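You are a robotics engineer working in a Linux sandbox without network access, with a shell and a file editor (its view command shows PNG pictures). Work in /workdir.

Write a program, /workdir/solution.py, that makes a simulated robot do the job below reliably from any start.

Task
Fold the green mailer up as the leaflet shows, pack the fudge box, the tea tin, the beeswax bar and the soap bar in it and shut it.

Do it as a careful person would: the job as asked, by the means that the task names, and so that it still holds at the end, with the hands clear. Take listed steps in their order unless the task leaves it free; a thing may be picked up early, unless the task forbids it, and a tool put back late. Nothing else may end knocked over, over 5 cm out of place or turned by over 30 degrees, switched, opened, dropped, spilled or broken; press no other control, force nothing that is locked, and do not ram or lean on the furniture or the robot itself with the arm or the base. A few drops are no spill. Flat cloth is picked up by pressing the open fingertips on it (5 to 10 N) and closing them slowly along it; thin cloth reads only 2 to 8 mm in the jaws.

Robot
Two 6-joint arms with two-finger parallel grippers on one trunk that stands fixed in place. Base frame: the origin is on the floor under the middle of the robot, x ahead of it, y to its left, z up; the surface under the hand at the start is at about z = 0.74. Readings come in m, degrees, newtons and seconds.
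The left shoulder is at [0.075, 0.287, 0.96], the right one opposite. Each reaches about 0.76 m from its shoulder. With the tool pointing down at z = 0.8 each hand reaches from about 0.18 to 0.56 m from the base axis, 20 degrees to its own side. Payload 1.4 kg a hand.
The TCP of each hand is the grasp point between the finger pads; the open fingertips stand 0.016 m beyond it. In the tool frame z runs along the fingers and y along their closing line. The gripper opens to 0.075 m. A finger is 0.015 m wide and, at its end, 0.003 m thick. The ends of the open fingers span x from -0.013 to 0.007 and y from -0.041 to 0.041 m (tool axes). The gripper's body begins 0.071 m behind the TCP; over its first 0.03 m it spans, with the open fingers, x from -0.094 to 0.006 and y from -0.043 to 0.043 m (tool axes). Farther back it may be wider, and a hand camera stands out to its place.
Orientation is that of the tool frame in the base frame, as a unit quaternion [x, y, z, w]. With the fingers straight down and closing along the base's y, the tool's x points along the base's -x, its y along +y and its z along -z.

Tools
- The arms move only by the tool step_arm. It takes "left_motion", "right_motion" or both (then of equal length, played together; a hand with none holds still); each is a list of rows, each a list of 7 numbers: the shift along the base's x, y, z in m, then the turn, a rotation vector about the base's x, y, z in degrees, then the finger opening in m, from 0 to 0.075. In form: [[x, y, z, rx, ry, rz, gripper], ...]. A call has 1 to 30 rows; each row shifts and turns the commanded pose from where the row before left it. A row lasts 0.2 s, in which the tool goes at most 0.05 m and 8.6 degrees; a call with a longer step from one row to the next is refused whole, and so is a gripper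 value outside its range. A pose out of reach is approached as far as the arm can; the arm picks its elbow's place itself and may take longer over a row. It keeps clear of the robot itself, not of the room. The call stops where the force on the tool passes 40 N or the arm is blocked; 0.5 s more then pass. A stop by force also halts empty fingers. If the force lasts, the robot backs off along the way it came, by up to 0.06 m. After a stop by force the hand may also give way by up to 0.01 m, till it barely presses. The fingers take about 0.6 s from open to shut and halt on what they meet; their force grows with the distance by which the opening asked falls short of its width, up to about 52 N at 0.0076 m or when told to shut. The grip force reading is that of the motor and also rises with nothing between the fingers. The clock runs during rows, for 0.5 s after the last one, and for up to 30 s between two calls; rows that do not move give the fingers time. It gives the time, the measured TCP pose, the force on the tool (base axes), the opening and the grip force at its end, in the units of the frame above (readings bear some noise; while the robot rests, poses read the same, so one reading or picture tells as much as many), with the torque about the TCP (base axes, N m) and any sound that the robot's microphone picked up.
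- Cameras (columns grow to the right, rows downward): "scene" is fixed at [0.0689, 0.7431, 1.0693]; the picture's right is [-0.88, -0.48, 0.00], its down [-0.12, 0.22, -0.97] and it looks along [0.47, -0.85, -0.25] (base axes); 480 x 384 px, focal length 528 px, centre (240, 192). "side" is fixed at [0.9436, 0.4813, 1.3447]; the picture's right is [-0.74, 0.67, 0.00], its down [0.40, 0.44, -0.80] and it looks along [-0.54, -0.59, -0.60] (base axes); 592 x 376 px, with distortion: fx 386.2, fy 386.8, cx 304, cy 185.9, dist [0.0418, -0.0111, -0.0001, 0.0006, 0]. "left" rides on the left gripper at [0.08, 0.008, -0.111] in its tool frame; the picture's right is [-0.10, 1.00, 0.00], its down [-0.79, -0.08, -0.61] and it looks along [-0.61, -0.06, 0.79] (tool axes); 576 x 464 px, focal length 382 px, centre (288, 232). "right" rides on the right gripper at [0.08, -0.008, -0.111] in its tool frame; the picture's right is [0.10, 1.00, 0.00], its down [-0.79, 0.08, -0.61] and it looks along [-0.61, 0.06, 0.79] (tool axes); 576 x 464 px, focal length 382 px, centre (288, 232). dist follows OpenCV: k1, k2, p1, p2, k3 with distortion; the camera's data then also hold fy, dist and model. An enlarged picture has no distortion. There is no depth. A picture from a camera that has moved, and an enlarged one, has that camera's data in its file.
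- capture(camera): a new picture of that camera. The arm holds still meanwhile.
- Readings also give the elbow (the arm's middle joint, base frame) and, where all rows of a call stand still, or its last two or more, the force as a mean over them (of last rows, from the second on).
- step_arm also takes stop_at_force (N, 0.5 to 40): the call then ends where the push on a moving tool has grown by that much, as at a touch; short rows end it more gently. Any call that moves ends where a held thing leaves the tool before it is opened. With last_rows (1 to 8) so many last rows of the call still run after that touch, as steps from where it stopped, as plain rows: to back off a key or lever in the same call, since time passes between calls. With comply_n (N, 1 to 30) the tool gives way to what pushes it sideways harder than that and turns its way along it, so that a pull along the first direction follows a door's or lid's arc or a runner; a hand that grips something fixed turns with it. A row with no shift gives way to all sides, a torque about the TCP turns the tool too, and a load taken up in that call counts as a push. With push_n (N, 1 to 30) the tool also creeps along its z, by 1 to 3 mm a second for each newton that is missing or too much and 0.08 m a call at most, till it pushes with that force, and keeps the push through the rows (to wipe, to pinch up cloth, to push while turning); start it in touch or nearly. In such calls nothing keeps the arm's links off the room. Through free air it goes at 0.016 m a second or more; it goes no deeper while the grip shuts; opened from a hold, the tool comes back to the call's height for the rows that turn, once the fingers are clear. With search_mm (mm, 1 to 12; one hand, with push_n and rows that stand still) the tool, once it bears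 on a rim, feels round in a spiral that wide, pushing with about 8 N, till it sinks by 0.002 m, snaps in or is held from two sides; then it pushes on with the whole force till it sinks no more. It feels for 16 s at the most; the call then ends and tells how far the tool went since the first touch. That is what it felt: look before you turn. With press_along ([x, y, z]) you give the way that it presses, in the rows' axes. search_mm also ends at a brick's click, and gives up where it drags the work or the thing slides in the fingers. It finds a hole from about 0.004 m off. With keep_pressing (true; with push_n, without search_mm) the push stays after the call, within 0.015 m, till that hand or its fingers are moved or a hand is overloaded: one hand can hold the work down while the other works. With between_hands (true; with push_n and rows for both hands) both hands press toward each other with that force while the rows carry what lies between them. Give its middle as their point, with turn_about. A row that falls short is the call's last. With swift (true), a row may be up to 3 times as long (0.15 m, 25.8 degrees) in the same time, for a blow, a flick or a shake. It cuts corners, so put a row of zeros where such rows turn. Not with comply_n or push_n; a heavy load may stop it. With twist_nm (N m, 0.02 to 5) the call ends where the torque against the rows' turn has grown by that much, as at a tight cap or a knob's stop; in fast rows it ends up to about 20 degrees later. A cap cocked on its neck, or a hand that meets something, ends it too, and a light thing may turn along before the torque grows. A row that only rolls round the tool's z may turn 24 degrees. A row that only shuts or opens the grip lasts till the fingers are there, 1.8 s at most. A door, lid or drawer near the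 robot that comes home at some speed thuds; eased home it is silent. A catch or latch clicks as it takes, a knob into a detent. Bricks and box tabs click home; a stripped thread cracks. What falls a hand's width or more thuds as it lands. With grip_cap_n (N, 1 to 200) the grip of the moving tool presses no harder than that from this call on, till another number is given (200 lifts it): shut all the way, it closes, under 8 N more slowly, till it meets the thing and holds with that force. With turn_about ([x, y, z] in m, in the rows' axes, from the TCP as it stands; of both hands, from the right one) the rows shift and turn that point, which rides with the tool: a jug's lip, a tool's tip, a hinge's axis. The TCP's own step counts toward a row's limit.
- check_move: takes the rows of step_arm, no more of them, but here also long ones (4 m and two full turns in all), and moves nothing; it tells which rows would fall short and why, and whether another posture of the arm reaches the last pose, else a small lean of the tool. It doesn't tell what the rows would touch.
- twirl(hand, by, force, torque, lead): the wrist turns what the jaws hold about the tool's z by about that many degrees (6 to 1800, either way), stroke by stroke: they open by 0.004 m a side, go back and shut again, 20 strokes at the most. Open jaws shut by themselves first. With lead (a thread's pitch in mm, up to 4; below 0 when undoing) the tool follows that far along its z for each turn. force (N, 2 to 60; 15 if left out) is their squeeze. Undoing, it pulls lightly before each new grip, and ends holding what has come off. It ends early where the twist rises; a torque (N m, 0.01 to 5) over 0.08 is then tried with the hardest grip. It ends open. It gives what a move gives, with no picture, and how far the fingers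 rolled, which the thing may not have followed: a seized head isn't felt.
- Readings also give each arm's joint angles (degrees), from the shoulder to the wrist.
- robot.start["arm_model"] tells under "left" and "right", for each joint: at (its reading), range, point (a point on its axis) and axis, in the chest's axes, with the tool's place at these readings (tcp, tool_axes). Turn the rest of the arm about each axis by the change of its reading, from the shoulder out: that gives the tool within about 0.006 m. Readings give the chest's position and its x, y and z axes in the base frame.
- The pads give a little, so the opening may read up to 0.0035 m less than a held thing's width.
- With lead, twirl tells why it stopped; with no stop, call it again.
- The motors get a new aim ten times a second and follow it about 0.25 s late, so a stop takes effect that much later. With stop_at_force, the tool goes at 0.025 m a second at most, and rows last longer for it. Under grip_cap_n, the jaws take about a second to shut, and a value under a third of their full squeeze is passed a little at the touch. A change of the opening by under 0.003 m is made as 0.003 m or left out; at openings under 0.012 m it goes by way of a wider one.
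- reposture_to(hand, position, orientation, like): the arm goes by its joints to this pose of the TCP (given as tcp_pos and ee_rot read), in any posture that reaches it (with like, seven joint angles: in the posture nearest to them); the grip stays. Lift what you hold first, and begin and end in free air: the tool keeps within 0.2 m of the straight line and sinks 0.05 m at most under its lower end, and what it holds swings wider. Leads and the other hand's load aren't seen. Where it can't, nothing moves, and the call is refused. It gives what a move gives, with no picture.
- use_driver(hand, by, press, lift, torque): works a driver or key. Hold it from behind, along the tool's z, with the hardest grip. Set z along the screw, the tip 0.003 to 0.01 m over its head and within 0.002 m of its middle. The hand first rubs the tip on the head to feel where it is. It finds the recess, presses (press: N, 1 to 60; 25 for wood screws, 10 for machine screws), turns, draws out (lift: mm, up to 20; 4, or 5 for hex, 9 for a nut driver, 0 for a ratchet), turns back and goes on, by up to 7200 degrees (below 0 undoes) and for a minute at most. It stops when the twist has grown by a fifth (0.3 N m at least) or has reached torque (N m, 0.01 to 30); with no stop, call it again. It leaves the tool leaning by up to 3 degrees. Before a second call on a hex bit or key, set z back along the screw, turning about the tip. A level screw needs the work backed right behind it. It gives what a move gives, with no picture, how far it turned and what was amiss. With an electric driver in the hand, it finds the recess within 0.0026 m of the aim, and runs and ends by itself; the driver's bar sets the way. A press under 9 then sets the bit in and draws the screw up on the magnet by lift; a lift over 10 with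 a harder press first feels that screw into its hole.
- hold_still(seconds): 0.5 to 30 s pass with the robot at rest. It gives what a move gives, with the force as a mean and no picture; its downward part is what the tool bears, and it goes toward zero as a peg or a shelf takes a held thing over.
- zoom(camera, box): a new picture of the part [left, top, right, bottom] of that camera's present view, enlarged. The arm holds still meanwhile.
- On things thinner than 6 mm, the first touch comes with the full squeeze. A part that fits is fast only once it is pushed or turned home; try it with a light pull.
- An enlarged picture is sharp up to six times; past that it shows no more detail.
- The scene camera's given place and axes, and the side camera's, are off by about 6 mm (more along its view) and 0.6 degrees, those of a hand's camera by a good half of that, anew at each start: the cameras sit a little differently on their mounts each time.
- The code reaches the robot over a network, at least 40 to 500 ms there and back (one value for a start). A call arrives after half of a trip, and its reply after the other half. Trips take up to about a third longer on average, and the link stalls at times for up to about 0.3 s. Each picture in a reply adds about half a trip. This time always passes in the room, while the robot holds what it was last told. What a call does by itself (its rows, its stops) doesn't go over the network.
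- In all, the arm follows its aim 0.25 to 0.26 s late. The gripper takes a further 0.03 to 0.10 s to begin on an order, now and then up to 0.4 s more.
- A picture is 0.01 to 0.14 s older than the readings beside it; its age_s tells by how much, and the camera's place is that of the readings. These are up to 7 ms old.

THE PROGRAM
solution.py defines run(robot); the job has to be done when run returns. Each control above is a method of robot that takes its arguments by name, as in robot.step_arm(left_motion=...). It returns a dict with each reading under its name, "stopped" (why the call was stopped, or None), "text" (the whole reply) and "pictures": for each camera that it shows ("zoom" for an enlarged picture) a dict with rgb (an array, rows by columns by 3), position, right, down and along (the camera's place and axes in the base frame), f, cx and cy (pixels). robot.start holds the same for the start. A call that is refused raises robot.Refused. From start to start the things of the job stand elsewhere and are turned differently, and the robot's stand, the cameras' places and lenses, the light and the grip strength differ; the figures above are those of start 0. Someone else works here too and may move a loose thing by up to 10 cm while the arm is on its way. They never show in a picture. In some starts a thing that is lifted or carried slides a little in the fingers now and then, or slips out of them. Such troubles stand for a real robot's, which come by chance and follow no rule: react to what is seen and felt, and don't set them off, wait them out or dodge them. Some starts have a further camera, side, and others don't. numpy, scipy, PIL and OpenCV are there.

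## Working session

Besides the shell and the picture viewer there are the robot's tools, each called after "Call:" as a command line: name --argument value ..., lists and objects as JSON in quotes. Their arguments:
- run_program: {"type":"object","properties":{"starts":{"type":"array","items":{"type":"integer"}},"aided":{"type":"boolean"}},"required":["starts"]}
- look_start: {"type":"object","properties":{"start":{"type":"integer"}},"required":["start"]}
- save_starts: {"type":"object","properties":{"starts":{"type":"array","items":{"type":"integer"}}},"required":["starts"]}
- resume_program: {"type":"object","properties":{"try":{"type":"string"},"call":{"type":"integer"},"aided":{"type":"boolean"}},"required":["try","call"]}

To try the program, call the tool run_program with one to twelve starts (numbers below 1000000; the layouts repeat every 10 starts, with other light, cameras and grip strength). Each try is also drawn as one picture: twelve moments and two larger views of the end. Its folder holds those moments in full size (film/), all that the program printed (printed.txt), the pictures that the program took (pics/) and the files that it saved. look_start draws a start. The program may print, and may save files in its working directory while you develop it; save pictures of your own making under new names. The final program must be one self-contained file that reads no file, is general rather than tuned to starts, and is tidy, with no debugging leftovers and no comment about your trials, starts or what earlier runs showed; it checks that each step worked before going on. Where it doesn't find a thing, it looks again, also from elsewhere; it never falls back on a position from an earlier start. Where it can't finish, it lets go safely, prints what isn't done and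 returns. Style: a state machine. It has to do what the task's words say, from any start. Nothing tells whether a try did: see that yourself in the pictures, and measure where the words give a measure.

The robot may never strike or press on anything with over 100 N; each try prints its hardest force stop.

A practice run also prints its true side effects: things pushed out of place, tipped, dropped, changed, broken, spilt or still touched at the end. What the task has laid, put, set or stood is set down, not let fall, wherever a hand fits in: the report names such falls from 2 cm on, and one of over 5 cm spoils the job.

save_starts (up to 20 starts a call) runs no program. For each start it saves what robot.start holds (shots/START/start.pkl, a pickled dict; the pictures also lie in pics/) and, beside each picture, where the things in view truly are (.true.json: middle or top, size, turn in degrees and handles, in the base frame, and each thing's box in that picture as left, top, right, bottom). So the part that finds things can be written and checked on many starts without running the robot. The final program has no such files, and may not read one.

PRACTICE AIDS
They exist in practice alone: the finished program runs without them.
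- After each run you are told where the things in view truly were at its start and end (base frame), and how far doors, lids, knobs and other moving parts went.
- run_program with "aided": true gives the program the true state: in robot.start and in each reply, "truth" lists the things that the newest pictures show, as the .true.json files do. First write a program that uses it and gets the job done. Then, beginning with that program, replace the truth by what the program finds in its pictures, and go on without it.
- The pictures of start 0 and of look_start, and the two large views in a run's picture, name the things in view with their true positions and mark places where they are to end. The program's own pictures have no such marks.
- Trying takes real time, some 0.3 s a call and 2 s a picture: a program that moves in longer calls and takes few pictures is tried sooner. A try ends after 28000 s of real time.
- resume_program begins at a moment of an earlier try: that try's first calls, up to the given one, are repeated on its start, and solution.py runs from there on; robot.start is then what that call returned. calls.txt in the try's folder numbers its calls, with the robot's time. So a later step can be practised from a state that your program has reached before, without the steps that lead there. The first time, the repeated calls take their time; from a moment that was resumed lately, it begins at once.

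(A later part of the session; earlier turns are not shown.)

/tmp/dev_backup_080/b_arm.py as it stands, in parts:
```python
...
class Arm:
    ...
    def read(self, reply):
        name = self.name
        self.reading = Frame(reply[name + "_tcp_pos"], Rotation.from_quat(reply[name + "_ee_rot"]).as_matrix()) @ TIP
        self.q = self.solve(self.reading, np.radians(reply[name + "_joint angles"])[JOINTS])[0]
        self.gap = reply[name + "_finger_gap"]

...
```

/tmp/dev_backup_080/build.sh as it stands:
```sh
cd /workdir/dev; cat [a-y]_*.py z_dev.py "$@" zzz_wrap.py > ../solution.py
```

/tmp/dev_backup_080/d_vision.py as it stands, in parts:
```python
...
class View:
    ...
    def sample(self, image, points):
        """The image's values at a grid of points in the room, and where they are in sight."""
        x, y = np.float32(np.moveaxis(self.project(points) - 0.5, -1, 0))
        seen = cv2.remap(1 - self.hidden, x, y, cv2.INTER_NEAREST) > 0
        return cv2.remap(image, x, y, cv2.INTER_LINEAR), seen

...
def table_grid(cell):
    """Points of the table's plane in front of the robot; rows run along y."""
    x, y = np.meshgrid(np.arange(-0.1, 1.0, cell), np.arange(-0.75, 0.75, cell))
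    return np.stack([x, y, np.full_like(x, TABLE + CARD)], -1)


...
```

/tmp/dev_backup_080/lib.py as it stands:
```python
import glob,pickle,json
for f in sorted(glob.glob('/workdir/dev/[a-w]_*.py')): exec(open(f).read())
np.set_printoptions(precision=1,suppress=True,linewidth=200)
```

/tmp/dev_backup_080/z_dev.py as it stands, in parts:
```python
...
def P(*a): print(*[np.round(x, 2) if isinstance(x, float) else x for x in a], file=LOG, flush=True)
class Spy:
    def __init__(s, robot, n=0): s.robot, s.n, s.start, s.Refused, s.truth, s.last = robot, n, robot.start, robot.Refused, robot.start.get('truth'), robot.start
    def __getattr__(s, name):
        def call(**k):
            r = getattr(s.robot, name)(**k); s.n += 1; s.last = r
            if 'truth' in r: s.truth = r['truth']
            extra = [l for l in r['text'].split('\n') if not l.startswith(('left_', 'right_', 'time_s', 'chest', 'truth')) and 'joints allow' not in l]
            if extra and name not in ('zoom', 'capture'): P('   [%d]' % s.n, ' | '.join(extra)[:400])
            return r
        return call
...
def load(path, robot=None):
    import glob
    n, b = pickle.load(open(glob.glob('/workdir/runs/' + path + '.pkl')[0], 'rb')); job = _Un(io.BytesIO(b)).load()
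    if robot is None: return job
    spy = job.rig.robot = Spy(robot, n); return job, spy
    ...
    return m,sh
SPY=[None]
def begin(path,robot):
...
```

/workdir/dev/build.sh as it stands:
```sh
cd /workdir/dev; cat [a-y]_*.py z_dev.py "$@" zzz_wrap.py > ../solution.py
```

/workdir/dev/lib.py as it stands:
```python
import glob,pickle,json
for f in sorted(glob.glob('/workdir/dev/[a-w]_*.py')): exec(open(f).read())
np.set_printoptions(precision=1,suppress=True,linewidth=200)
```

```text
truly, at the start (base frame, m): green mailer middle [0.433, -0.01, 0.741], turned -111.0 degrees; fudge box middle [0.356, 0.246, 0.749], turned -53.0 degrees; green mailer inside top [0.436, -0.011, 0.743], turned -111.0 degrees; tea tin middle [0.486, 0.392, 0.749], turned 112.0 degrees; beeswax bar middle [0.4, -0.333, 0.748], turned -3.0 degrees; soap bar middle [0.68, -0.422, 0.749], turned 9.0 degrees; green mailer right front ear middle [0.293, -0.1, 0.741], turned to -0.0 degrees (shut 90.0, open 0.0); green mailer front wall middle [0.342, 0.026, 0.741], turned to 0.0 degrees (shut 90.0, open 0.0); green mailer right outer wall middle [0.382, -0.14, 0.741], turned to 0.0 degrees (shut 90.0, open 0.0); green mailer right wall top middle [0.369, -0.173, 0.741], turned to 0.0 degrees (shut 90.0, open 0.0); green mailer left front ear middle [0.392, 0.151, 0.741], turned to -0.0 degrees (shut 90.0, open 0.0); green mailer right inner wall middle [0.357, -0.204, 0.741], turned to 0.0 degrees (shut 90.0, open 0.0); green mailer left outer wall middle [0.484, 0.121, 0.741], turned to 0.0 degrees (shut 90.0, open 0.0); green mailer right back ear middle [0.474, -0.17, 0.741], turned to 0.0 degrees (shut 90.0, open 0.0); green mailer left wall top middle [0.496, 0.153, 0.741], turned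 to 0.0 degrees (shut 90.0, open 0.0); green mailer left inner wall middle [0.509, 0.185, 0.741], turned to 0.0 degrees (shut 90.0, open 0.0)
truly, at the end (base frame, m): green mailer middle [0.433, -0.01, 0.741], turned -111.0 degrees; fudge box middle [0.356, 0.246, 0.749], turned -53.0 degrees; green mailer inside top [0.436, -0.011, 0.743], turned -111.0 degrees; tea tin middle [0.486, 0.392, 0.749], turned 112.0 degrees; beeswax bar middle [0.4, -0.333, 0.748], turned -3.0 degrees; soap bar middle [0.68, -0.422, 0.749], turned 9.0 degrees; green mailer front wall middle [0.342, 0.026, 0.741], turned to 0.0 degrees (shut 90.0, open 0.0); green mailer left front ear middle [0.392, 0.151, 0.741], turned to -0.0 degrees (shut 90.0, open 0.0); green mailer left outer wall middle [0.484, 0.121, 0.741], turned to 0.0 degrees (shut 90.0, open 0.0); green mailer left wall top middle [0.496, 0.153, 0.741], turned to 0.0 degrees (shut 90.0, open 0.0); green mailer left inner wall middle [0.509, 0.185, 0.741], turned to 0.0 degrees (shut 90.0, open 0.0); green mailer right front ear middle [0.293, -0.1, 0.741], turned to -0.0 degrees (shut 90.0, open 0.0); green mailer back wall middle [0.524, -0.045, 0.741], turned to -0.0 degrees (shut 90.0, open 0.0); green mailer left back ear middle [0.572, 0.081, 0.741], turned to 0.0 degrees (shut 90.0, open 0.0); green mailer right inner wall middle [0.357, -0.204, 0.741], turned to 0.0 degrees (shut 90.0, open 0.0); green mailer right outer wall middle [0.382, -0.14, 0.741], turned to 0.0 degrees (shut 90.0, open 0.0)
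truly, parts that move: green mailer right front ear turns from 90 (shut) to 0 (open) degrees: -0 at the start, -0 to -0 on the way, -0 at the end; green mailer front wall turns from 90 (shut) to 0 (open) degrees: 0 at the start, 0 to 0 on the way, 0 at the end; green mailer right outer wall turns from 90 (shut) to 0 (open) degrees: 0 at the start, 0 to 0 on the way, 0 at the end; green mailer right wall top turns from 90 (shut) to 0 (open) degrees: 0 at the start, 0 to 0 on the way, 0 at the end; green mailer left front ear turns from 90 (shut) to 0 (open) degrees: -0 at the start, -0 to -0 on the way, -0 at the end; green mailer right inner wall turns from 90 (shut) to 0 (open) degrees: 0 at the start, 0 to 0 on the way, 0 at the end; green mailer left outer wall turns from 90 (shut) to 0 (open) degrees: 0 at the start, 0 to 0 on the way, 0 at the end; green mailer right back ear turns from 90 (shut) to 0 (open) degrees: 0 at the start, 0 to 0 on the way, 0 at the end

start 15: the program ran to its end; ended at 12 s after 8 calls; force stops 0; side effects: none; picture: runs/081_start15/film.png
truly, at the start (base frame, m): green mailer middle [0.413, 0.002, 0.741], turned -103.0 degrees; fudge box middle [0.512, 0.292, 0.749], turned -139.0 degrees; green mailer inside top [0.417, 0.001, 0.743], turned -103.0 degrees; tea tin middle [0.496, 0.466, 0.749], turned -34.0 degrees; beeswax bar middle [0.314, -0.265, 0.748], turned 77.0 degrees; soap bar middle [0.372, -0.357, 0.749], turned 9.0 degrees; green mailer left front ear middle [0.348, 0.155, 0.741], turned to -0.0 degrees (shut 90.0, open 0.0); green mailer left inner wall middle [0.459, 0.206, 0.741], turned to 0.0 degrees (shut 90.0, open 0.0); green mailer left wall top middle [0.452, 0.173, 0.741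], turned to 0.0 degrees (shut 90.0, open 0.0); green mailer left outer wall middle [0.444, 0.139, 0.741], turned to 0.0 degrees (shut 90.0, open 0.0); green mailer right front ear middle [0.288, -0.108, 0.741], turned to -0.0 degrees (shut 90.0, open 0.0); green mailer right outer wall middle [0.382, -0.134, 0.741], turned to 0.0 degrees (shut 90.0, open 0.0); green mailer right wall top middle [0.374, -0.168, 0.741], turned to 0.0 degrees (shut 90.0, open 0.0); green mailer right inner wall middle [0.366, -0.202, 0.741], turned to 0.0 degrees (shut 90.0, open 0.0); green mailer front wall middle [0.317, 0.024, 0.741], turned to 0.0 degrees (shut 90.0, open 0.0); green mailer left back ear middle [0.537, 0.112, 0.741], turned to 0.0 degrees (shut 90.0, open 0.0)
truly, at the end (base frame, m): green mailer middle [0.413, 0.002, 0.741], turned -103.0 degrees; fudge box middle [0.512, 0.292, 0.749], turned -139.0 degrees; green mailer inside top [0.417, 0.001, 0.743], turned -103.0 degrees; tea tin middle [0.496, 0.466, 0.749], turned -34.0 degrees; beeswax bar middle [0.314, -0.265, 0.748], turned 77.0 degrees; soap bar middle [0.372, -0.357, 0.749], turned 9.0 degrees; green mailer left front ear middle [0.348, 0.155, 0.741], turned to -0.0 degrees (shut 90.0, open 0.0); green mailer front wall middle [0.317, 0.024, 0.741], turned to 0.0 degrees (shut 90.0, open 0.0); green mailer left outer wall middle [0.444, 0.139, 0.741], turned to 0.0 degrees (shut 90.0, open 0.0); green mailer left wall top middle [0.452, 0.173, 0.741], turned to 0.0 degrees (shut 90.0, open 0.0); green mailer left inner wall middle [0.459, 0.206, 0.741], turned to 0.0 degrees (shut 90.0, open 0.0); green mailer left back ear middle [0.537, 0.112, 0.741], turned to 0.0 degrees (shut 90.0, open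 0.0); green mailer back wall middle [0.508, -0.019, 0.741], turned to -0.0 degrees (shut 90.0, open 0.0); green mailer right front ear middle [0.288, -0.108, 0.741], turned to -0.0 degrees (shut 90.0, open 0.0); green mailer right outer wall middle [0.382, -0.134, 0.741], turned to 0.0 degrees (shut 90.0, open 0.0); green mailer right inner wall middle [0.366, -0.202, 0.741], turned to 0.0 degrees (shut 90.0, open 0.0)
truly, parts that move: green mailer left front ear turns from 90 (shut) to 0 (open) degrees: -0 at the start, -0 to -0 on the way, -0 at the end; green mailer left inner wall turns from 90 (shut) to 0 (open) degrees: 0 at the start, 0 to 0 on the way, 0 at the end; green mailer left wall top turns from 90 (shut) to 0 (open) degrees: 0 at the start, 0 to 0 on the way, 0 at the end; green mailer left outer wall turns from 90 (shut) to 0 (open) degrees: 0 at the start, 0 to 0 on the way, 0 at the end; green mailer right front ear turns from 90 (shut) to 0 (open) degrees: -0 at the start, -0 to -0 on the way, -0 at the end; green mailer right outer wall turns from 90 (shut) to 0 (open) degrees: 0 at the start, 0 to 0 on the way, 0 at the end; green mailer right wall top turns from 90 (shut) to 0 (open) degrees: 0 at the start, 0 to 0 on the way, 0 at the end; green mailer right inner wall turns from 90 (shut) to 0 (open) degrees: 0 at the start, 0 to 0 on the way, 0 at the end

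start 16: the program ran to its end; ended at 13 s after 8 calls; force stops 0; side effects: none; picture: runs/081_start16/film.png
truly, at the start (base frame, m): green mailer middle [0.464, -0.091, 0.741], turned -24.0 degrees; fudge box middle [0.485, 0.286, 0.749], turned 89.0 degrees; green mailer inside top [0.466, -0.087, 0.743], turned -24.0 degrees; tea tin middle [0.335, 0.156, 0.749], turned 124.0 degrees; beeswax bar middle [0.448, -0.435, 0.748], turned 170.0 degrees; soap bar middle [0.571, -0.41, 0.749], turned 138.0 degrees; green mailer left inner wall middle [0.273, -0.007, 0.741], turned to 0.0 degrees (shut 90.0, open 0.0); green mailer left wall top middle [0.304, -0.021, 0.741], turned to 0.0 degrees (shut 90.0, open 0.0); green mailer left back ear middle [0.38, 0.052, 0.741], turned to 0.0 degrees (shut 90.0, open 0.0); green mailer left front ear middle [0.302, -0.125, 0.741], turned to -0.0 degrees (shut 90.0, open 0.0); green mailer front wall middle [0.425, -0.18, 0.741], turned to 0.0 degrees (shut 90.0, open 0.0); green mailer left outer wall middle [0.336, -0.035, 0.741], turned to 0.0 degrees (shut 90.0, open 0.0); green mailer left lid wing middle [0.432, 0.137, 0.741], turned to 0.0 degrees (shut 90.0, open 0.0); green mailer right front ear middle [0.549, -0.234, 0.741], turned to -0.0 degrees (shut 90.0, open 0.0); green mailer back wall middle [0.504, -0.001, 0.741], turned to -0.0 degrees (shut 90.0, open 0.0); green mailer lid middle [0.542, 0.087, 0.741], turned to 0.0 degrees (shut 90.0, open 0.0)
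truly, at the end (base frame, m): green mailer middle [0.464, -0.091, 0.741], turned -24.0 degrees; fudge box middle [0.485, 0.286, 0.749], turned 89.0 degrees; green mailer inside top [0.466, -0.087, 0.743], turned -24.0 degrees; tea tin middle [0.335, 0.156, 0.749], turned 124.0 degrees; beeswax bar middle [0.448, -0.435, 0.748], turned 170.0 degrees; soap bar middle [0.571, -0.41, 0.749], turned 138.0 degrees; green mailer left back ear middle [0.38, 0.052, 0.741], turned to 0.0 degrees (shut 90.0, open 0.0); green mailer left outer wall middle [0.336, -0.035, 0.741], turned to 0.0 degrees (shut 90.0, open 0.0); green mailer left wall top middle [0.304, -0.021, 0.741], turned to 0.0 degrees (shut 90.0, open 0.0); green mailer left lid wing middle [0.432, 0.137, 0.741], turned to 0.0 degrees (shut 90.0, open 0.0); green mailer left inner wall middle [0.273, -0.007, 0.741], turned to 0.0 degrees (shut 90.0, open 0.0); green mailer back wall middle [0.504, -0.001, 0.741], turned to -0.0 degrees (shut 90.0, open 0.0); green mailer lid middle [0.542, 0.087, 0.741], turned to 0.0 degrees (shut 90.0, open 0.0); green mailer left front ear middle [0.302, -0.125, 0.741], turned to -0.0 degrees (shut 90.0, open 0.0); green mailer front wall middle [0.425, -0.18, 0.741], turned to 0.0 degrees (shut 90.0, open 0.0); green mailer tuck flap middle [0.58, 0.172, 0.741], turned to -0.0 degrees (shut 90.0, open 0.0)
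truly, parts that move: green mailer left inner wall turns from 90 (shut) to 0 (open) degrees: 0 at the start, 0 to 0 on the way, 0 at the end; green mailer left wall top turns from 90 (shut) to 0 (open) degrees: 0 at the start, 0 to 0 on the way, 0 at the end; green mailer left back ear turns from 90 (shut) to 0 (open) degrees: 0 at the start, 0 to 0 on the way, 0 at the end; green mailer left front ear turns from 90 (shut) to 0 (open) degrees: -0 at the start, -0 to -0 on the way, -0 at the end; green mailer front wall turns from 90 (shut) to 0 (open) degrees: 0 at the start, 0 to 0 on the way, 0 at the end; green mailer left outer wall turns from 90 (shut) to 0 (open) degrees: 0 at the start, 0 to 0 on the way, 0 at the end; green mailer left lid wing turns from 90 (shut) to 0 (open) degrees: 0 at the start, 0 to 0 on the way, 0 at the end; green mailer right front ear turns from 90 (shut) to 0 (open) degrees: -0 at the start, -0 to -0 on the way, -0 at the end

start 17: the program ran to its end; ended at 12 s after 8 calls; force stops 0; side effects: none; picture: runs/081_start17/film.png
truly, at the start (base frame, m): green mailer middle [0.447, 0.058, 0.741], turned -152.0 degrees; fudge box middle [0.37, 0.423, 0.749], turned -87.0 degrees; green mailer inside top [0.449, 0.055, 0.743], turned -152.0 degrees; tea tin middle [0.438, 0.31, 0.749], turned 106.0 degrees; beeswax bar middle [0.401, -0.364, 0.748], turned -67.0 degrees; soap bar middle [0.297, -0.304, 0.749], turned -134.0 degrees; green mailer right front ear middle [0.283, 0.079, 0.741], turned to -0.0 degrees (shut 90.0, open 0.0); green mailer right back ear middle [0.375, -0.091, 0.741], turned to 0.0 degrees (shut 90.0, open 0.0); green mailer right inner wall middle [0.264, -0.041, 0.741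], turned to 0.0 degrees (shut 90.0, open 0.0); green mailer right wall top middle [0.294, -0.025, 0.741], turned to 0.0 degrees (shut 90.0, open 0.0); green mailer front wall middle [0.401, 0.144, 0.741], turned to 0.0 degrees (shut 90.0, open 0.0); green mailer right outer wall middle [0.324, -0.008, 0.741], turned to 0.0 degrees (shut 90.0, open 0.0); green mailer right lid wing middle [0.435, -0.171, 0.741], turned to 0.0 degrees (shut 90.0, open 0.0); green mailer back wall middle [0.494, -0.028, 0.741], turned to -0.0 degrees (shut 90.0, open 0.0); green mailer left front ear middle [0.52, 0.208, 0.741], turned to -0.0 degrees (shut 90.0, open 0.0); green mailer lid middle [0.54, -0.113, 0.741], turned to 0.0 degrees (shut 90.0, open 0.0)
truly, at the end (base frame, m): green mailer middle [0.447, 0.058, 0.741], turned -152.0 degrees; fudge box middle [0.37, 0.423, 0.749], turned -87.0 degrees; green mailer inside top [0.449, 0.055, 0.743], turned -152.0 degrees; tea tin middle [0.438, 0.31, 0.749], turned 106.0 degrees; beeswax bar middle [0.401, -0.364, 0.748], turned -67.0 degrees; soap bar middle [0.297, -0.304, 0.749], turned -134.0 degrees; green mailer front wall middle [0.401, 0.144, 0.741], turned to 0.0 degrees (shut 90.0, open 0.0); green mailer right front ear middle [0.283, 0.079, 0.741], turned to -0.0 degrees (shut 90.0, open 0.0); green mailer right outer wall middle [0.324, -0.008, 0.741], turned to 0.0 degrees (shut 90.0, open 0.0); green mailer right wall top middle [0.294, -0.025, 0.741], turned to 0.0 degrees (shut 90.0, open 0.0); green mailer right inner wall middle [0.264, -0.041, 0.741], turned to 0.0 degrees (shut 90.0, open 0.0); green mailer left front ear middle [0.52, 0.208, 0.741], turned to -0.0 degrees (shut 90.0, open 0.0); green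 mailer back wall middle [0.494, -0.028, 0.741], turned to -0.0 degrees (shut 90.0, open 0.0); green mailer right back ear middle [0.375, -0.091, 0.741], turned to 0.0 degrees (shut 90.0, open 0.0); green mailer left outer wall middle [0.571, 0.125, 0.741], turned to 0.0 degrees (shut 90.0, open 0.0); green mailer left wall top middle [0.601, 0.142, 0.741], turned to 0.0 degrees (shut 90.0, open 0.0)
truly, parts that move: green mailer right front ear turns from 90 (shut) to 0 (open) degrees: -0 at the start, -0 to -0 on the way, -0 at the end; green mailer right back ear turns from 90 (shut) to 0 (open) degrees: 0 at the start, 0 to 0 on the way, 0 at the end; green mailer right inner wall turns from 90 (shut) to 0 (open) degrees: 0 at the start, 0 to 0 on the way, 0 at the end; green mailer right wall top turns from 90 (shut) to 0 (open) degrees: 0 at the start, 0 to 0 on the way, 0 at the end; green mailer front wall turns from 90 (shut) to 0 (open) degrees: 0 at the start, 0 to 0 on the way, 0 at the end; green mailer right outer wall turns from 90 (shut) to 0 (open) degrees: 0 at the start, 0 to 0 on the way, 0 at the end; green mailer right lid wing turns from 90 (shut) to 0 (open) degrees: 0 at the start, 0 to 0 on the way, 0 at the end; green mailer back wall turns from 90 (shut) to 0 (open) degrees: -0 at the start, -0 to -0 on the way, -0 at the end

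start 18: the program ran to its end; ended at 15 s after 8 calls; force stops 0; side effects: none; picture: runs/081_start18/film.png
truly, at the start (base frame, m): green mailer middle [0.404, 0.123, 0.741], turned -105.0 degrees; fudge box middle [0.298, 0.369, 0.749], turned 55.0 degrees; green mailer inside top [0.407, 0.122, 0.743], turned -105.0 degrees; tea tin middle [0.566, 0.425, 0.749], turned 149.0 degrees; beeswax bar middle [0.502, -0.201, 0.748], turned -163.0 degrees; soap bar middle [0.307, -0.232, 0.749], turned 124.0 degrees; green mailer right inner wall middle [0.348, -0.078, 0.741], turned to 0.0 degrees (shut 90.0, open 0.0); green mailer left front ear middle [0.346, 0.279, 0.741], turned to -0.0 degrees (shut 90.0, open 0.0); green mailer right wall top middle [0.357, -0.045, 0.741], turned to 0.0 degrees (shut 90.0, open 0.0); green mailer right outer wall middle [0.366, -0.011, 0.741], turned to 0.0 degrees (shut 90.0, open 0.0); green mailer left wall top middle [0.45, 0.292, 0.741], turned to 0.0 degrees (shut 90.0, open 0.0); green mailer left outer wall middle [0.441, 0.258, 0.741], turned to 0.0 degrees (shut 90.0, open 0.0); green mailer right front ear middle [0.274, 0.019, 0.741], turned to -0.0 degrees (shut 90.0, open 0.0); green mailer left inner wall middle [0.459, 0.325, 0.741], turned to 0.0 degrees (shut 90.0, open 0.0); green mailer right back ear middle [0.461, -0.032, 0.741], turned to 0.0 degrees (shut 90.0, open 0.0); green mailer front wall middle [0.309, 0.15, 0.741], turned to 0.0 degrees (shut 90.0, open 0.0)
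truly, at the end (base frame, m): green mailer middle [0.404, 0.123, 0.741], turned -105.0 degrees; fudge box middle [0.298, 0.369, 0.749], turned 55.0 degrees; green mailer inside top [0.407, 0.122, 0.743], turned -105.0 degrees; tea tin middle [0.566, 0.425, 0.749], turned 149.0 degrees; beeswax bar middle [0.502, -0.201, 0.748], turned -163.0 degrees; soap bar middle [0.307, -0.232, 0.749], turned 124.0 degrees; green mailer front wall middle [0.309, 0.15, 0.741], turned to 0.0 degrees (shut 90.0, open 0.0); green mailer right front ear middle [0.274, 0.019, 0.741], turned to -0.0 degrees (shut 90.0, open 0.0); green mailer right outer wall middle [0.366, -0.011, 0.741], turned to 0.0 degrees (shut 90.0, open 0.0); green mailer back wall middle [0.498, 0.097, 0.741], turned to -0.0 degrees (shut 90.0, open 0.0); green mailer left front ear middle [0.346, 0.279, 0.741], turned to -0.0 degrees (shut 90.0, open 0.0); green mailer left outer wall middle [0.441, 0.258, 0.741], turned to 0.0 degrees (shut 90.0, open 0.0); green mailer right wall top middle [0.357, -0.045, 0.741], turned to 0.0 degrees (shut 90.0, open 0.0); green mailer left wall top middle [0.45, 0.292, 0.741], turned to 0.0 degrees (shut 90.0, open 0.0); green mailer right back ear middle [0.461, -0.032, 0.741], turned to 0.0 degrees (shut 90.0, open 0.0); green mailer left back ear middle [0.533, 0.228, 0.741], turned to 0.0 degrees (shut 90.0, open 0.0)
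truly, parts that move: green mailer right inner wall turns from 90 (shut) to 0 (open) degrees: 0 at the start, 0 to 0 on the way, 0 at the end; green mailer left front ear turns from 90 (shut) to 0 (open) degrees: -0 at the start, -0 to -0 on the way, -0 at the end; green mailer right wall top turns from 90 (shut) to 0 (open) degrees: 0 at the start, 0 to 0 on the way, 0 at the end; green mailer right outer wall turns from 90 (shut) to 0 (open) degrees: 0 at the start, 0 to 0 on the way, 0 at the end; green mailer left wall top turns from 90 (shut) to 0 (open) degrees: 0 at the start, 0 to 0 on the way, 0 at the end; green mailer left outer wall turns from 90 (shut) to 0 (open) degrees: 0 at the start, 0 to 0 on the way, 0 at the end; green mailer right front ear turns from 90 (shut) to 0 (open) degrees: -0 at the start, -0 to -0 on the way, -0 at the end; green mailer left inner wall turns from 90 (shut) to 0 (open) degrees: 0 at the start, 0 to 0 on the way, 0 at the end

start 19: the program ran to its end; ended at 13 s after 8 calls; force stops 0; side effects: none; picture: runs/081_start19/film.png
truly, at the start (base frame, m): green mailer middle [0.428, 0.058, 0.741], turned 146.0 degrees; fudge box middle [0.338, 0.342, 0.749], turned -99.0 degrees; green mailer inside top [0.426, 0.054, 0.743], turned 146.0 degrees; tea tin middle [0.544, 0.437, 0.749], turned 77.0 degrees; beeswax bar middle [0.429, -0.282, 0.748], turned -104.0 degrees; soap bar middle [0.54, -0.233, 0.749], turned 55.0 degrees; green mailer lid middle [0.32, -0.104, 0.741], turned to -0.0 degrees (shut 90.0, open 0.0); green mailer right front ear middle [0.37, 0.213, 0.741], turned to -0.0 degrees (shut 90.0, open 0.0); green mailer right wall top middle [0.283, 0.155, 0.741], turned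 to 0.0 degrees (shut 90.0, open 0.0); green mailer right outer wall middle [0.312, 0.136, 0.741], turned to 0.0 degrees (shut 90.0, open 0.0); green mailer tuck flap middle [0.268, -0.181, 0.741], turned to -0.0 degrees (shut 90.0, open 0.0); green mailer right inner wall middle [0.255, 0.174, 0.741], turned to 0.0 degrees (shut 90.0, open 0.0); green mailer back wall middle [0.374, -0.024, 0.741], turned to -0.0 degrees (shut 90.0, open 0.0); green mailer left lid wing middle [0.419, -0.172, 0.741], turned to 0.0 degrees (shut 90.0, open 0.0); green mailer right lid wing middle [0.219, -0.038, 0.741], turned to 0.0 degrees (shut 90.0, open 0.0); green mailer front wall middle [0.483, 0.139, 0.741], turned to 0.0 degrees (shut 90.0, open 0.0)
truly, at the end (base frame, m): green mailer middle [0.428, 0.058, 0.741], turned 146.0 degrees; fudge box middle [0.338, 0.342, 0.749], turned -99.0 degrees; green mailer inside top [0.426, 0.054, 0.743], turned 146.0 degrees; tea tin middle [0.544, 0.437, 0.749], turned 77.0 degrees; beeswax bar middle [0.429, -0.282, 0.748], turned -104.0 degrees; soap bar middle [0.54, -0.233, 0.749], turned 55.0 degrees; green mailer right outer wall middle [0.312, 0.136, 0.741], turned to 0.0 degrees (shut 90.0, open 0.0); green mailer right wall top middle [0.283, 0.155, 0.741], turned to 0.0 degrees (shut 90.0, open 0.0); green mailer right back ear middle [0.262, 0.053, 0.741], turned to 0.0 degrees (shut 90.0, open 0.0); green mailer right front ear middle [0.37, 0.213, 0.741], turned to -0.0 degrees (shut 90.0, open 0.0); green mailer right inner wall middle [0.255, 0.174, 0.741], turned to 0.0 degrees (shut 90.0, open 0.0); green mailer back wall middle [0.374, -0.024, 0.741], turned to -0.0 degrees (shut 90.0, open 0.0); green mailer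 front wall middle [0.483, 0.139, 0.741], turned to 0.0 degrees (shut 90.0, open 0.0); green mailer right lid wing middle [0.219, -0.038, 0.741], turned to 0.0 degrees (shut 90.0, open 0.0); green mailer lid middle [0.32, -0.104, 0.741], turned to -0.0 degrees (shut 90.0, open 0.0); green mailer left outer wall middle [0.545, -0.02, 0.741], turned to 0.0 degrees (shut 90.0, open 0.0)
truly, parts that move: green mailer lid turns from 90 (shut) to 0 (open) degrees: -0 at the start, -0 to -0 on the way, -0 at the end; green mailer right front ear turns from 90 (shut) to 0 (open) degrees: -0 at the start, -0 to -0 on the way, -0 at the end; green mailer right wall top turns from 90 (shut) to 0 (open) degrees: 0 at the start, 0 to 0 on the way, 0 at the end; green mailer right outer wall turns from 90 (shut) to 0 (open) degrees: 0 at the start, 0 to 0 on the way, 0 at the end; green mailer tuck flap turns from 90 (shut) to 0 (open) degrees: -0 at the start, -0 to -0 on the way, -0 at the end; green mailer right inner wall turns from 90 (shut) to 0 (open) degrees: 0 at the start, 0 to 0 on the way, 0 at the end; green mailer back wall turns from 90 (shut) to 0 (open) degrees: -0 at the start, -0 to -0 on the way, -0 at the end; green mailer left lid wing turns from 90 (shut) to 0 (open) degrees: 0 at the start, 0 to 0 on the way, 0 at the end

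start 20: the program ran to its end; ended at 12 s after 8 calls; force stops 0; side effects: none; picture: runs/081_start20/film.png
truly, at the start (base frame, m): green mailer middle [0.453, 0.0, 0.741], turned -147.0 degrees; fudge box middle [0.4, 0.282, 0.749], turned -10.0 degrees; green mailer inside top [0.455, -0.003, 0.743], turned -147.0 degrees; tea tin middle [0.587, 0.245, 0.749], turned 179.0 degrees; beeswax bar middle [0.386, -0.454, 0.748], turned -100.0 degrees; soap bar middle [0.293, -0.324, 0.749], turned 179.0 degrees; green mailer right inner wall middle [0.278, -0.114, 0.741], turned to 0.0 degrees (shut 90.0, open 0.0); green mailer right wall top middle [0.306, -0.095, 0.741], turned to 0.0 degrees (shut 90.0, open 0.0); green mailer right outer wall middle [0.335, -0.076, 0.741], turned to 0.0 degrees (shut 90.0, open 0.0); green mailer right back ear middle [0.393, -0.154, 0.741], turned to 0.0 degrees (shut 90.0, open 0.0); green mailer front wall middle [0.399, 0.082, 0.741], turned to 0.0 degrees (shut 90.0, open 0.0); green mailer right front ear middle [0.287, 0.007, 0.741], turned to -0.0 degrees (shut 90.0, open 0.0); green mailer right lid wing middle [0.459, -0.23, 0.741], turned to 0.0 degrees (shut 90.0, open 0.0); green mailer left front ear middle [0.512, 0.155, 0.741], turned to -0.0 degrees (shut 90.0, open 0.0); green mailer back wall middle [0.506, -0.082, 0.741], turned to -0.0 degrees (shut 90.0, open 0.0); green mailer lid middle [0.559, -0.162, 0.741], turned to 0.0 degrees (shut 90.0, open 0.0)
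truly, at the end (base frame, m): green mailer middle [0.453, 0.0, 0.741], turned -147.0 degrees; fudge box middle [0.4, 0.282, 0.749], turned -10.0 degrees; green mailer inside top [0.455, -0.003, 0.743], turned -147.0 degrees; tea tin middle [0.587, 0.245, 0.749], turned 179.0 degrees; beeswax bar middle [0.386, -0.454, 0.748], turned -100.0 degrees; soap bar middle [0.293, -0.324, 0.749], turned 179.0 degrees; green mailer front wall middle [0.399, 0.082, 0.741], turned to 0.0 degrees (shut 90.0, open 0.0); green mailer right front ear middle [0.287, 0.007, 0.741], turned to -0.0 degrees (shut 90.0, open 0.0); green mailer right outer wall middle [0.335, -0.076, 0.741], turned to 0.0 degrees (shut 90.0, open 0.0); green mailer left front ear middle [0.512, 0.155, 0.741], turned to -0.0 degrees (shut 90.0, open 0.0); green mailer right wall top middle [0.306, -0.095, 0.741], turned to 0.0 degrees (shut 90.0, open 0.0); green mailer right inner wall middle [0.278, -0.114, 0.741], turned to 0.0 degrees (shut 90.0, open 0.0); green mailer left outer wall middle [0.57, 0.077, 0.741], turned to 0.0 degrees (shut 90.0, open 0.0); green mailer back wall middle [0.506, -0.082, 0.741], turned to -0.0 degrees (shut 90.0, open 0.0); green mailer right lid wing middle [0.459, -0.23, 0.741], turned to 0.0 degrees (shut 90.0, open 0.0); green mailer left wall top middle [0.599, 0.096, 0.741], turned to 0.0 degrees (shut 90.0, open 0.0)
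truly, parts that move: green mailer right inner wall turns from 90 (shut) to 0 (open) degrees: 0 at the start, 0 to 0 on the way, 0 at the end; green mailer right wall top turns from 90 (shut) to 0 (open) degrees: 0 at the start, 0 to 0 on the way, 0 at the end; green mailer right outer wall turns from 90 (shut) to 0 (open) degrees: 0 at the start, 0 to 0 on the way, 0 at the end; green mailer right back ear turns from 90 (shut) to 0 (open) degrees: 0 at the start, 0 to 0 on the way, 0 at the end; green mailer front wall turns from 90 (shut) to 0 (open) degrees: 0 at the start, 0 to 0 on the way, 0 at the end; green mailer right front ear turns from 90 (shut) to 0 (open) degrees: -0 at the start, -0 to -0 on the way, -0 at the end; green mailer right lid wing turns from 90 (shut) to 0 (open) degrees: 0 at the start, 0 to 0 on the way, 0 at the end; green mailer left front ear turns from 90 (shut) to 0 (open) degrees: -0 at the start, -0 to -0 on the way, -0 at the end
```

```bash
cd /workdir; for d in $(ls -d runs/* | tail -10); do echo $d; cut -c1-170 $d/log.txt; done
```

```text
runs/081_start11
[1] travel lr [408, 135, 741] -72.0  
[6] seen [407.5 138.3 740. ] -72.0 0.89 [0.46, 0.78, 0.71] [408, 135, 741] -72.0  
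[True, True, True]
[7] travel r [408, 135, 741] -72.0  
 line 1727, in run <  line 1715, in run <  line 1674, in _logged
AttributeError: 'function' object has no attribute 'mailer'
runs/081_start12
[1] travel lr [363, 98, 741] -114.0  
[6] seen [364.7 108.6 740. ] -114.3 0.96 [0.41, 0.76, 0.87] [363, 98, 741] -114.0  
[True, True, True]
[7] travel r [363, 98, 741] -114.0  
 line 1727, in run <  line 1715, in run <  line 1674, in _logged
AttributeError: 'function' object has no attribute 'mailer'
runs/081_start13
[1] travel lr [398, 118, 741] -80.0  
[6] seen [396.5 122.2 740. ] -80.3 0.79 [0.3, 0.72, 0.85] [398, 118, 741] -80.0  
[True, True, True]
[7] travel r [398, 118, 741] -80.0  
 line 1727, in run <  line 1715, in run <  line 1674, in _logged
AttributeError: 'function' object has no attribute 'mailer'
runs/081_start14
[1] travel lr [433, -10, 741] -111.0  
[6] seen [429.6  -5.8 740. ] -111.7 0.91 [0.13, 0.89, 0.82] [433, -10, 741] -111.0  
[False, True, True]
[7] travel r [433, -10, 741] -111.0  
 line 1727, in run <  line 1715, in run <  line 1674, in _logged
AttributeError: 'function' object has no attribute 'mailer'
runs/081_start15
[1] travel lr [413, 2, 741] -103.0  
[6] seen [414.3  14.7 740. ] -102.8 0.91 [0.36, 0.75, 0.78] [413, 2, 741] -103.0  
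[True, True, True]
[7] travel r [413, 2, 741] -103.0  
 line 1727, in run <  line 1715, in run <  line 1674, in _logged
AttributeError: 'function' object has no attribute 'mailer'
runs/081_start16
[1] travel lr [464, -91, 741] -24.0  
[6] seen [464.1 -82.8 740. ] -23.5 0.91 [0.27, 0.89, 0.79] [464, -91, 741] -24.0  
[True, True, True]
[7] travel r [464, -91, 741] -24.0  
 line 1727, in run <  line 1715, in run <  line 1674, in _logged
AttributeError: 'function' object has no attribute 'mailer'
runs/081_start17
[1] travel lr [447, 58, 741] -152.0  
[6] seen [449.1  59.  740. ] -151.6 0.89 [0.43, 0.79, 0.88] [447, 58, 741] -152.0  
[True, True, True]
[7] travel r [447, 58, 741] -152.0  
 line 1727, in run <  line 1715, in run <  line 1674, in _logged
AttributeError: 'function' object has no attribute 'mailer'
runs/081_start18
[1] travel lr [404, 123, 741] -105.0  
[6] seen [401.1 127.3 740. ] -105.7 0.91 [0.34, 0.74, 0.77] [404, 123, 741] -105.0  
[True, True, True]
[7] travel r [404, 123, 741] -105.0  
 line 1727, in run <  line 1715, in run <  line 1674, in _logged
AttributeError: 'function' object has no attribute 'mailer'
runs/081_start19
[1] travel lr [428, 58, 741] 146.0  
[6] seen [429.5  62.5 740. ] 146.6 0.92 [0.36, 0.78, 0.79] [428, 58, 741] 146.0  
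[True, True, True]
[7] travel r [428, 58, 741] 146.0  
 line 1727, in run <  line 1715, in run <  line 1674, in _logged
AttributeError: 'function' object has no attribute 'mailer'
runs/081_start20
[1] travel lr [453, 0, 741] -147.0  
[6] seen [446.   -0.9 740. ] -147.4 0.89 [0.08, 0.7, 0.72] [453, 0, 741] -147.0  
[False, True, True]
[7] travel r [453, 0, 741] -147.0  
 line 1727, in run <  line 1715, in run <  line 1674, in _logged
AttributeError: 'function' object has no attribute 'mailer'
```

```bash
cd /workdir/dev; sed -i 's/^class Spy:/class Spy:\n    folder = None/' z_dev.py; sed -i 's/^SPY=\[None\]/SPY=[None]/' z_dev.py; sh build.sh e8.py
```

```text
(no output)
```

Call:
run_program --starts '[13]' --aided true

```text
start 13: the program ran to its end; ended at 78 s after 52 calls; force stops 0; side effects: none; picture: runs/082_start13/film.png
truly, at the start (base frame, m): green mailer middle [0.398, 0.118, 0.741], turned -80.0 degrees; fudge box middle [0.35, 0.486, 0.749], turned 34.0 degrees; green mailer inside top [0.401, 0.119, 0.743], turned -80.0 degrees; tea tin middle [0.515, 0.473, 0.749], turned 61.0 degrees; beeswax bar middle [0.485, -0.253, 0.748], turned 49.0 degrees; soap bar middle [0.577, -0.142, 0.749], turned 143.0 degrees; green mailer left inner wall middle [0.362, 0.324, 0.741], turned to 0.0 degrees (shut 90.0, open 0.0); green mailer right inner wall middle [0.433, -0.088, 0.741], turned to 0.0 degrees (shut 90.0, open 0.0); green mailer left wall top middle [0.368, 0.29, 0.741], turned to 0.0 degrees (shut 90.0, open 0.0); green mailer right wall top middle [0.427, -0.054, 0.741], turned to 0.0 degrees (shut 90.0, open 0.0); green mailer right front ear middle [0.325, -0.031, 0.741], turned to -0.0 degrees (shut 90.0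, open 0.0); green mailer left outer wall middle [0.374, 0.256, 0.741], turned to 0.0 degrees (shut 90.0, open 0.0); green mailer left front ear middle [0.279, 0.234, 0.741], turned to -0.0 degrees (shut 90.0, open 0.0)
truly, at the end (base frame, m): green mailer middle [0.398, 0.118, 0.741], turned -80.0 degrees; fudge box middle [0.35, 0.486, 0.749], turned 34.0 degrees; green mailer inside top [0.401, 0.119, 0.743], turned -80.0 degrees; tea tin middle [0.515, 0.473, 0.749], turned 61.0 degrees; beeswax bar middle [0.485, -0.253, 0.748], turned 49.0 degrees; soap bar middle [0.577, -0.142, 0.749], turned 143.0 degrees; green mailer left wall top middle [0.368, 0.29, 0.741], turned to 0.0 degrees (shut 90.0, open 0.0); green mailer left outer wall middle [0.374, 0.256, 0.741], turned to 0.0 degrees (shut 90.0, open 0.0); green mailer left front ear middle [0.279, 0.234, 0.741], turned to -0.0 degrees (shut 90.0, open 0.0); green mailer left inner wall middle [0.362, 0.324, 0.741], turned to 0.0 degrees (shut 90.0, open 0.0); green mailer left back ear middle [0.47, 0.267, 0.741], turned to 0.0 degrees (shut 90.0, open 0.0); green mailer front wall middle [0.301, 0.101, 0.741], turned to 0.0 degrees (shut 90.0, open 0.0); green mailer back wall middle [0.494, 0.135, 0.741], turned to -0.0 degrees (shut 90.0, open 0.0); green mailer right inner wall middle [0.433, -0.088, 0.741], turned to 0.0 degrees (shut 90.0, open 0.0); green mailer left lid wing middle [0.57, 0.27, 0.741], turned to 0.0 degrees (shut 90.0, open 0.0); green mailer right wall top middle [0.427, -0.054, 0.741], turned to 0.0 degrees (shut 90.0, open 0.0)
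truly, parts that move: green mailer left inner wall turns from 90 (shut) to 0 (open) degrees: 0 at the start, 0 to 0 on the way, 0 at the end; green mailer right inner wall turns from 90 (shut) to 0 (open) degrees: 0 at the start, 0 to 0 on the way, 0 at the end; green mailer left wall top turns from 90 (shut) to 0 (open) degrees: 0 at the start, 0 to 0 on the way, 0 at the end; green mailer right wall top turns from 90 (shut) to 0 (open) degrees: 0 at the start, 0 to 0 on the way, 0 at the end; green mailer right front ear turns from 90 (shut) to 0 (open) degrees: -0 at the start, -0 to -0 on the way, -0 at the end; green mailer left outer wall turns from 90 (shut) to 0 (open) degrees: 0 at the start, 0 to 0 on the way, 0 at the end; green mailer left front ear turns from 90 (shut) to 0 (open) degrees: -0 at the start, -0 to -0 on the way, -0 at the end; green mailer left back ear turns from 90 (shut) to 0 (open) degrees: 0 at the start, 0 to 0 on the way, 0 at the end
```

```bash
cd /workdir; ./log | cut -c1-170
cat > /tmp/mos.py <<'E'
exec(open('/workdir/dev/lib.py').read()); exec(open('/workdir/dev/x_tmp.py').read()); import os; os.chdir('/tmp'); exec(open('/workdir/dev/z_dev.py').read())
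import sys
job=load(sys.argv[1]+'/scan'); vs=job.views
ims=[cv2.resize(v.rgb[...,::-1],(384,309)) for v in vs[:10]]
g=table_grid(.0025)[::-1].transpose(1,0,2)[::-1]; g=np.ascontiguousarray(g); acc=0; w=1e-6
for v in vs[:10]:
    c,seen=v.sample(v.rgb.astype(np.float32),g); d=np.linalg.norm(g-v.frame.origin,axis=-1); k=(seen/d**8)[...,None]; acc=acc+c*k; w=w+k
mos=np.uint8(acc/w)[...,::-1]
top=np.vstack([np.hstack(ims[0:10:2][:3]),np.hstack(ims[0:10:2][3:]+[np.zeros_like(ims[0])])])
cv2.imwrite('/tmp/m.png',np.hstack([top,cv2.resize(mos,(int(600*618/440),618))]))
E
python3 /tmp/mos.py '082*'
```

```text
/workdir/runs/082_start13
[6] seen [396.5 122.2 740. ] -80.3 0.79 [0.3, 0.73, 0.85] [398, 118, 741] -80.0  
[True, True, True]
True 7 True 4 True 1 True 1 True 2
True 6 True 4 True 2 True 1 True 1
[36] cal [401.8 124.  740. ] -80.0 [398, 118, 741] -80.0  
checkpoint scan call 52
```

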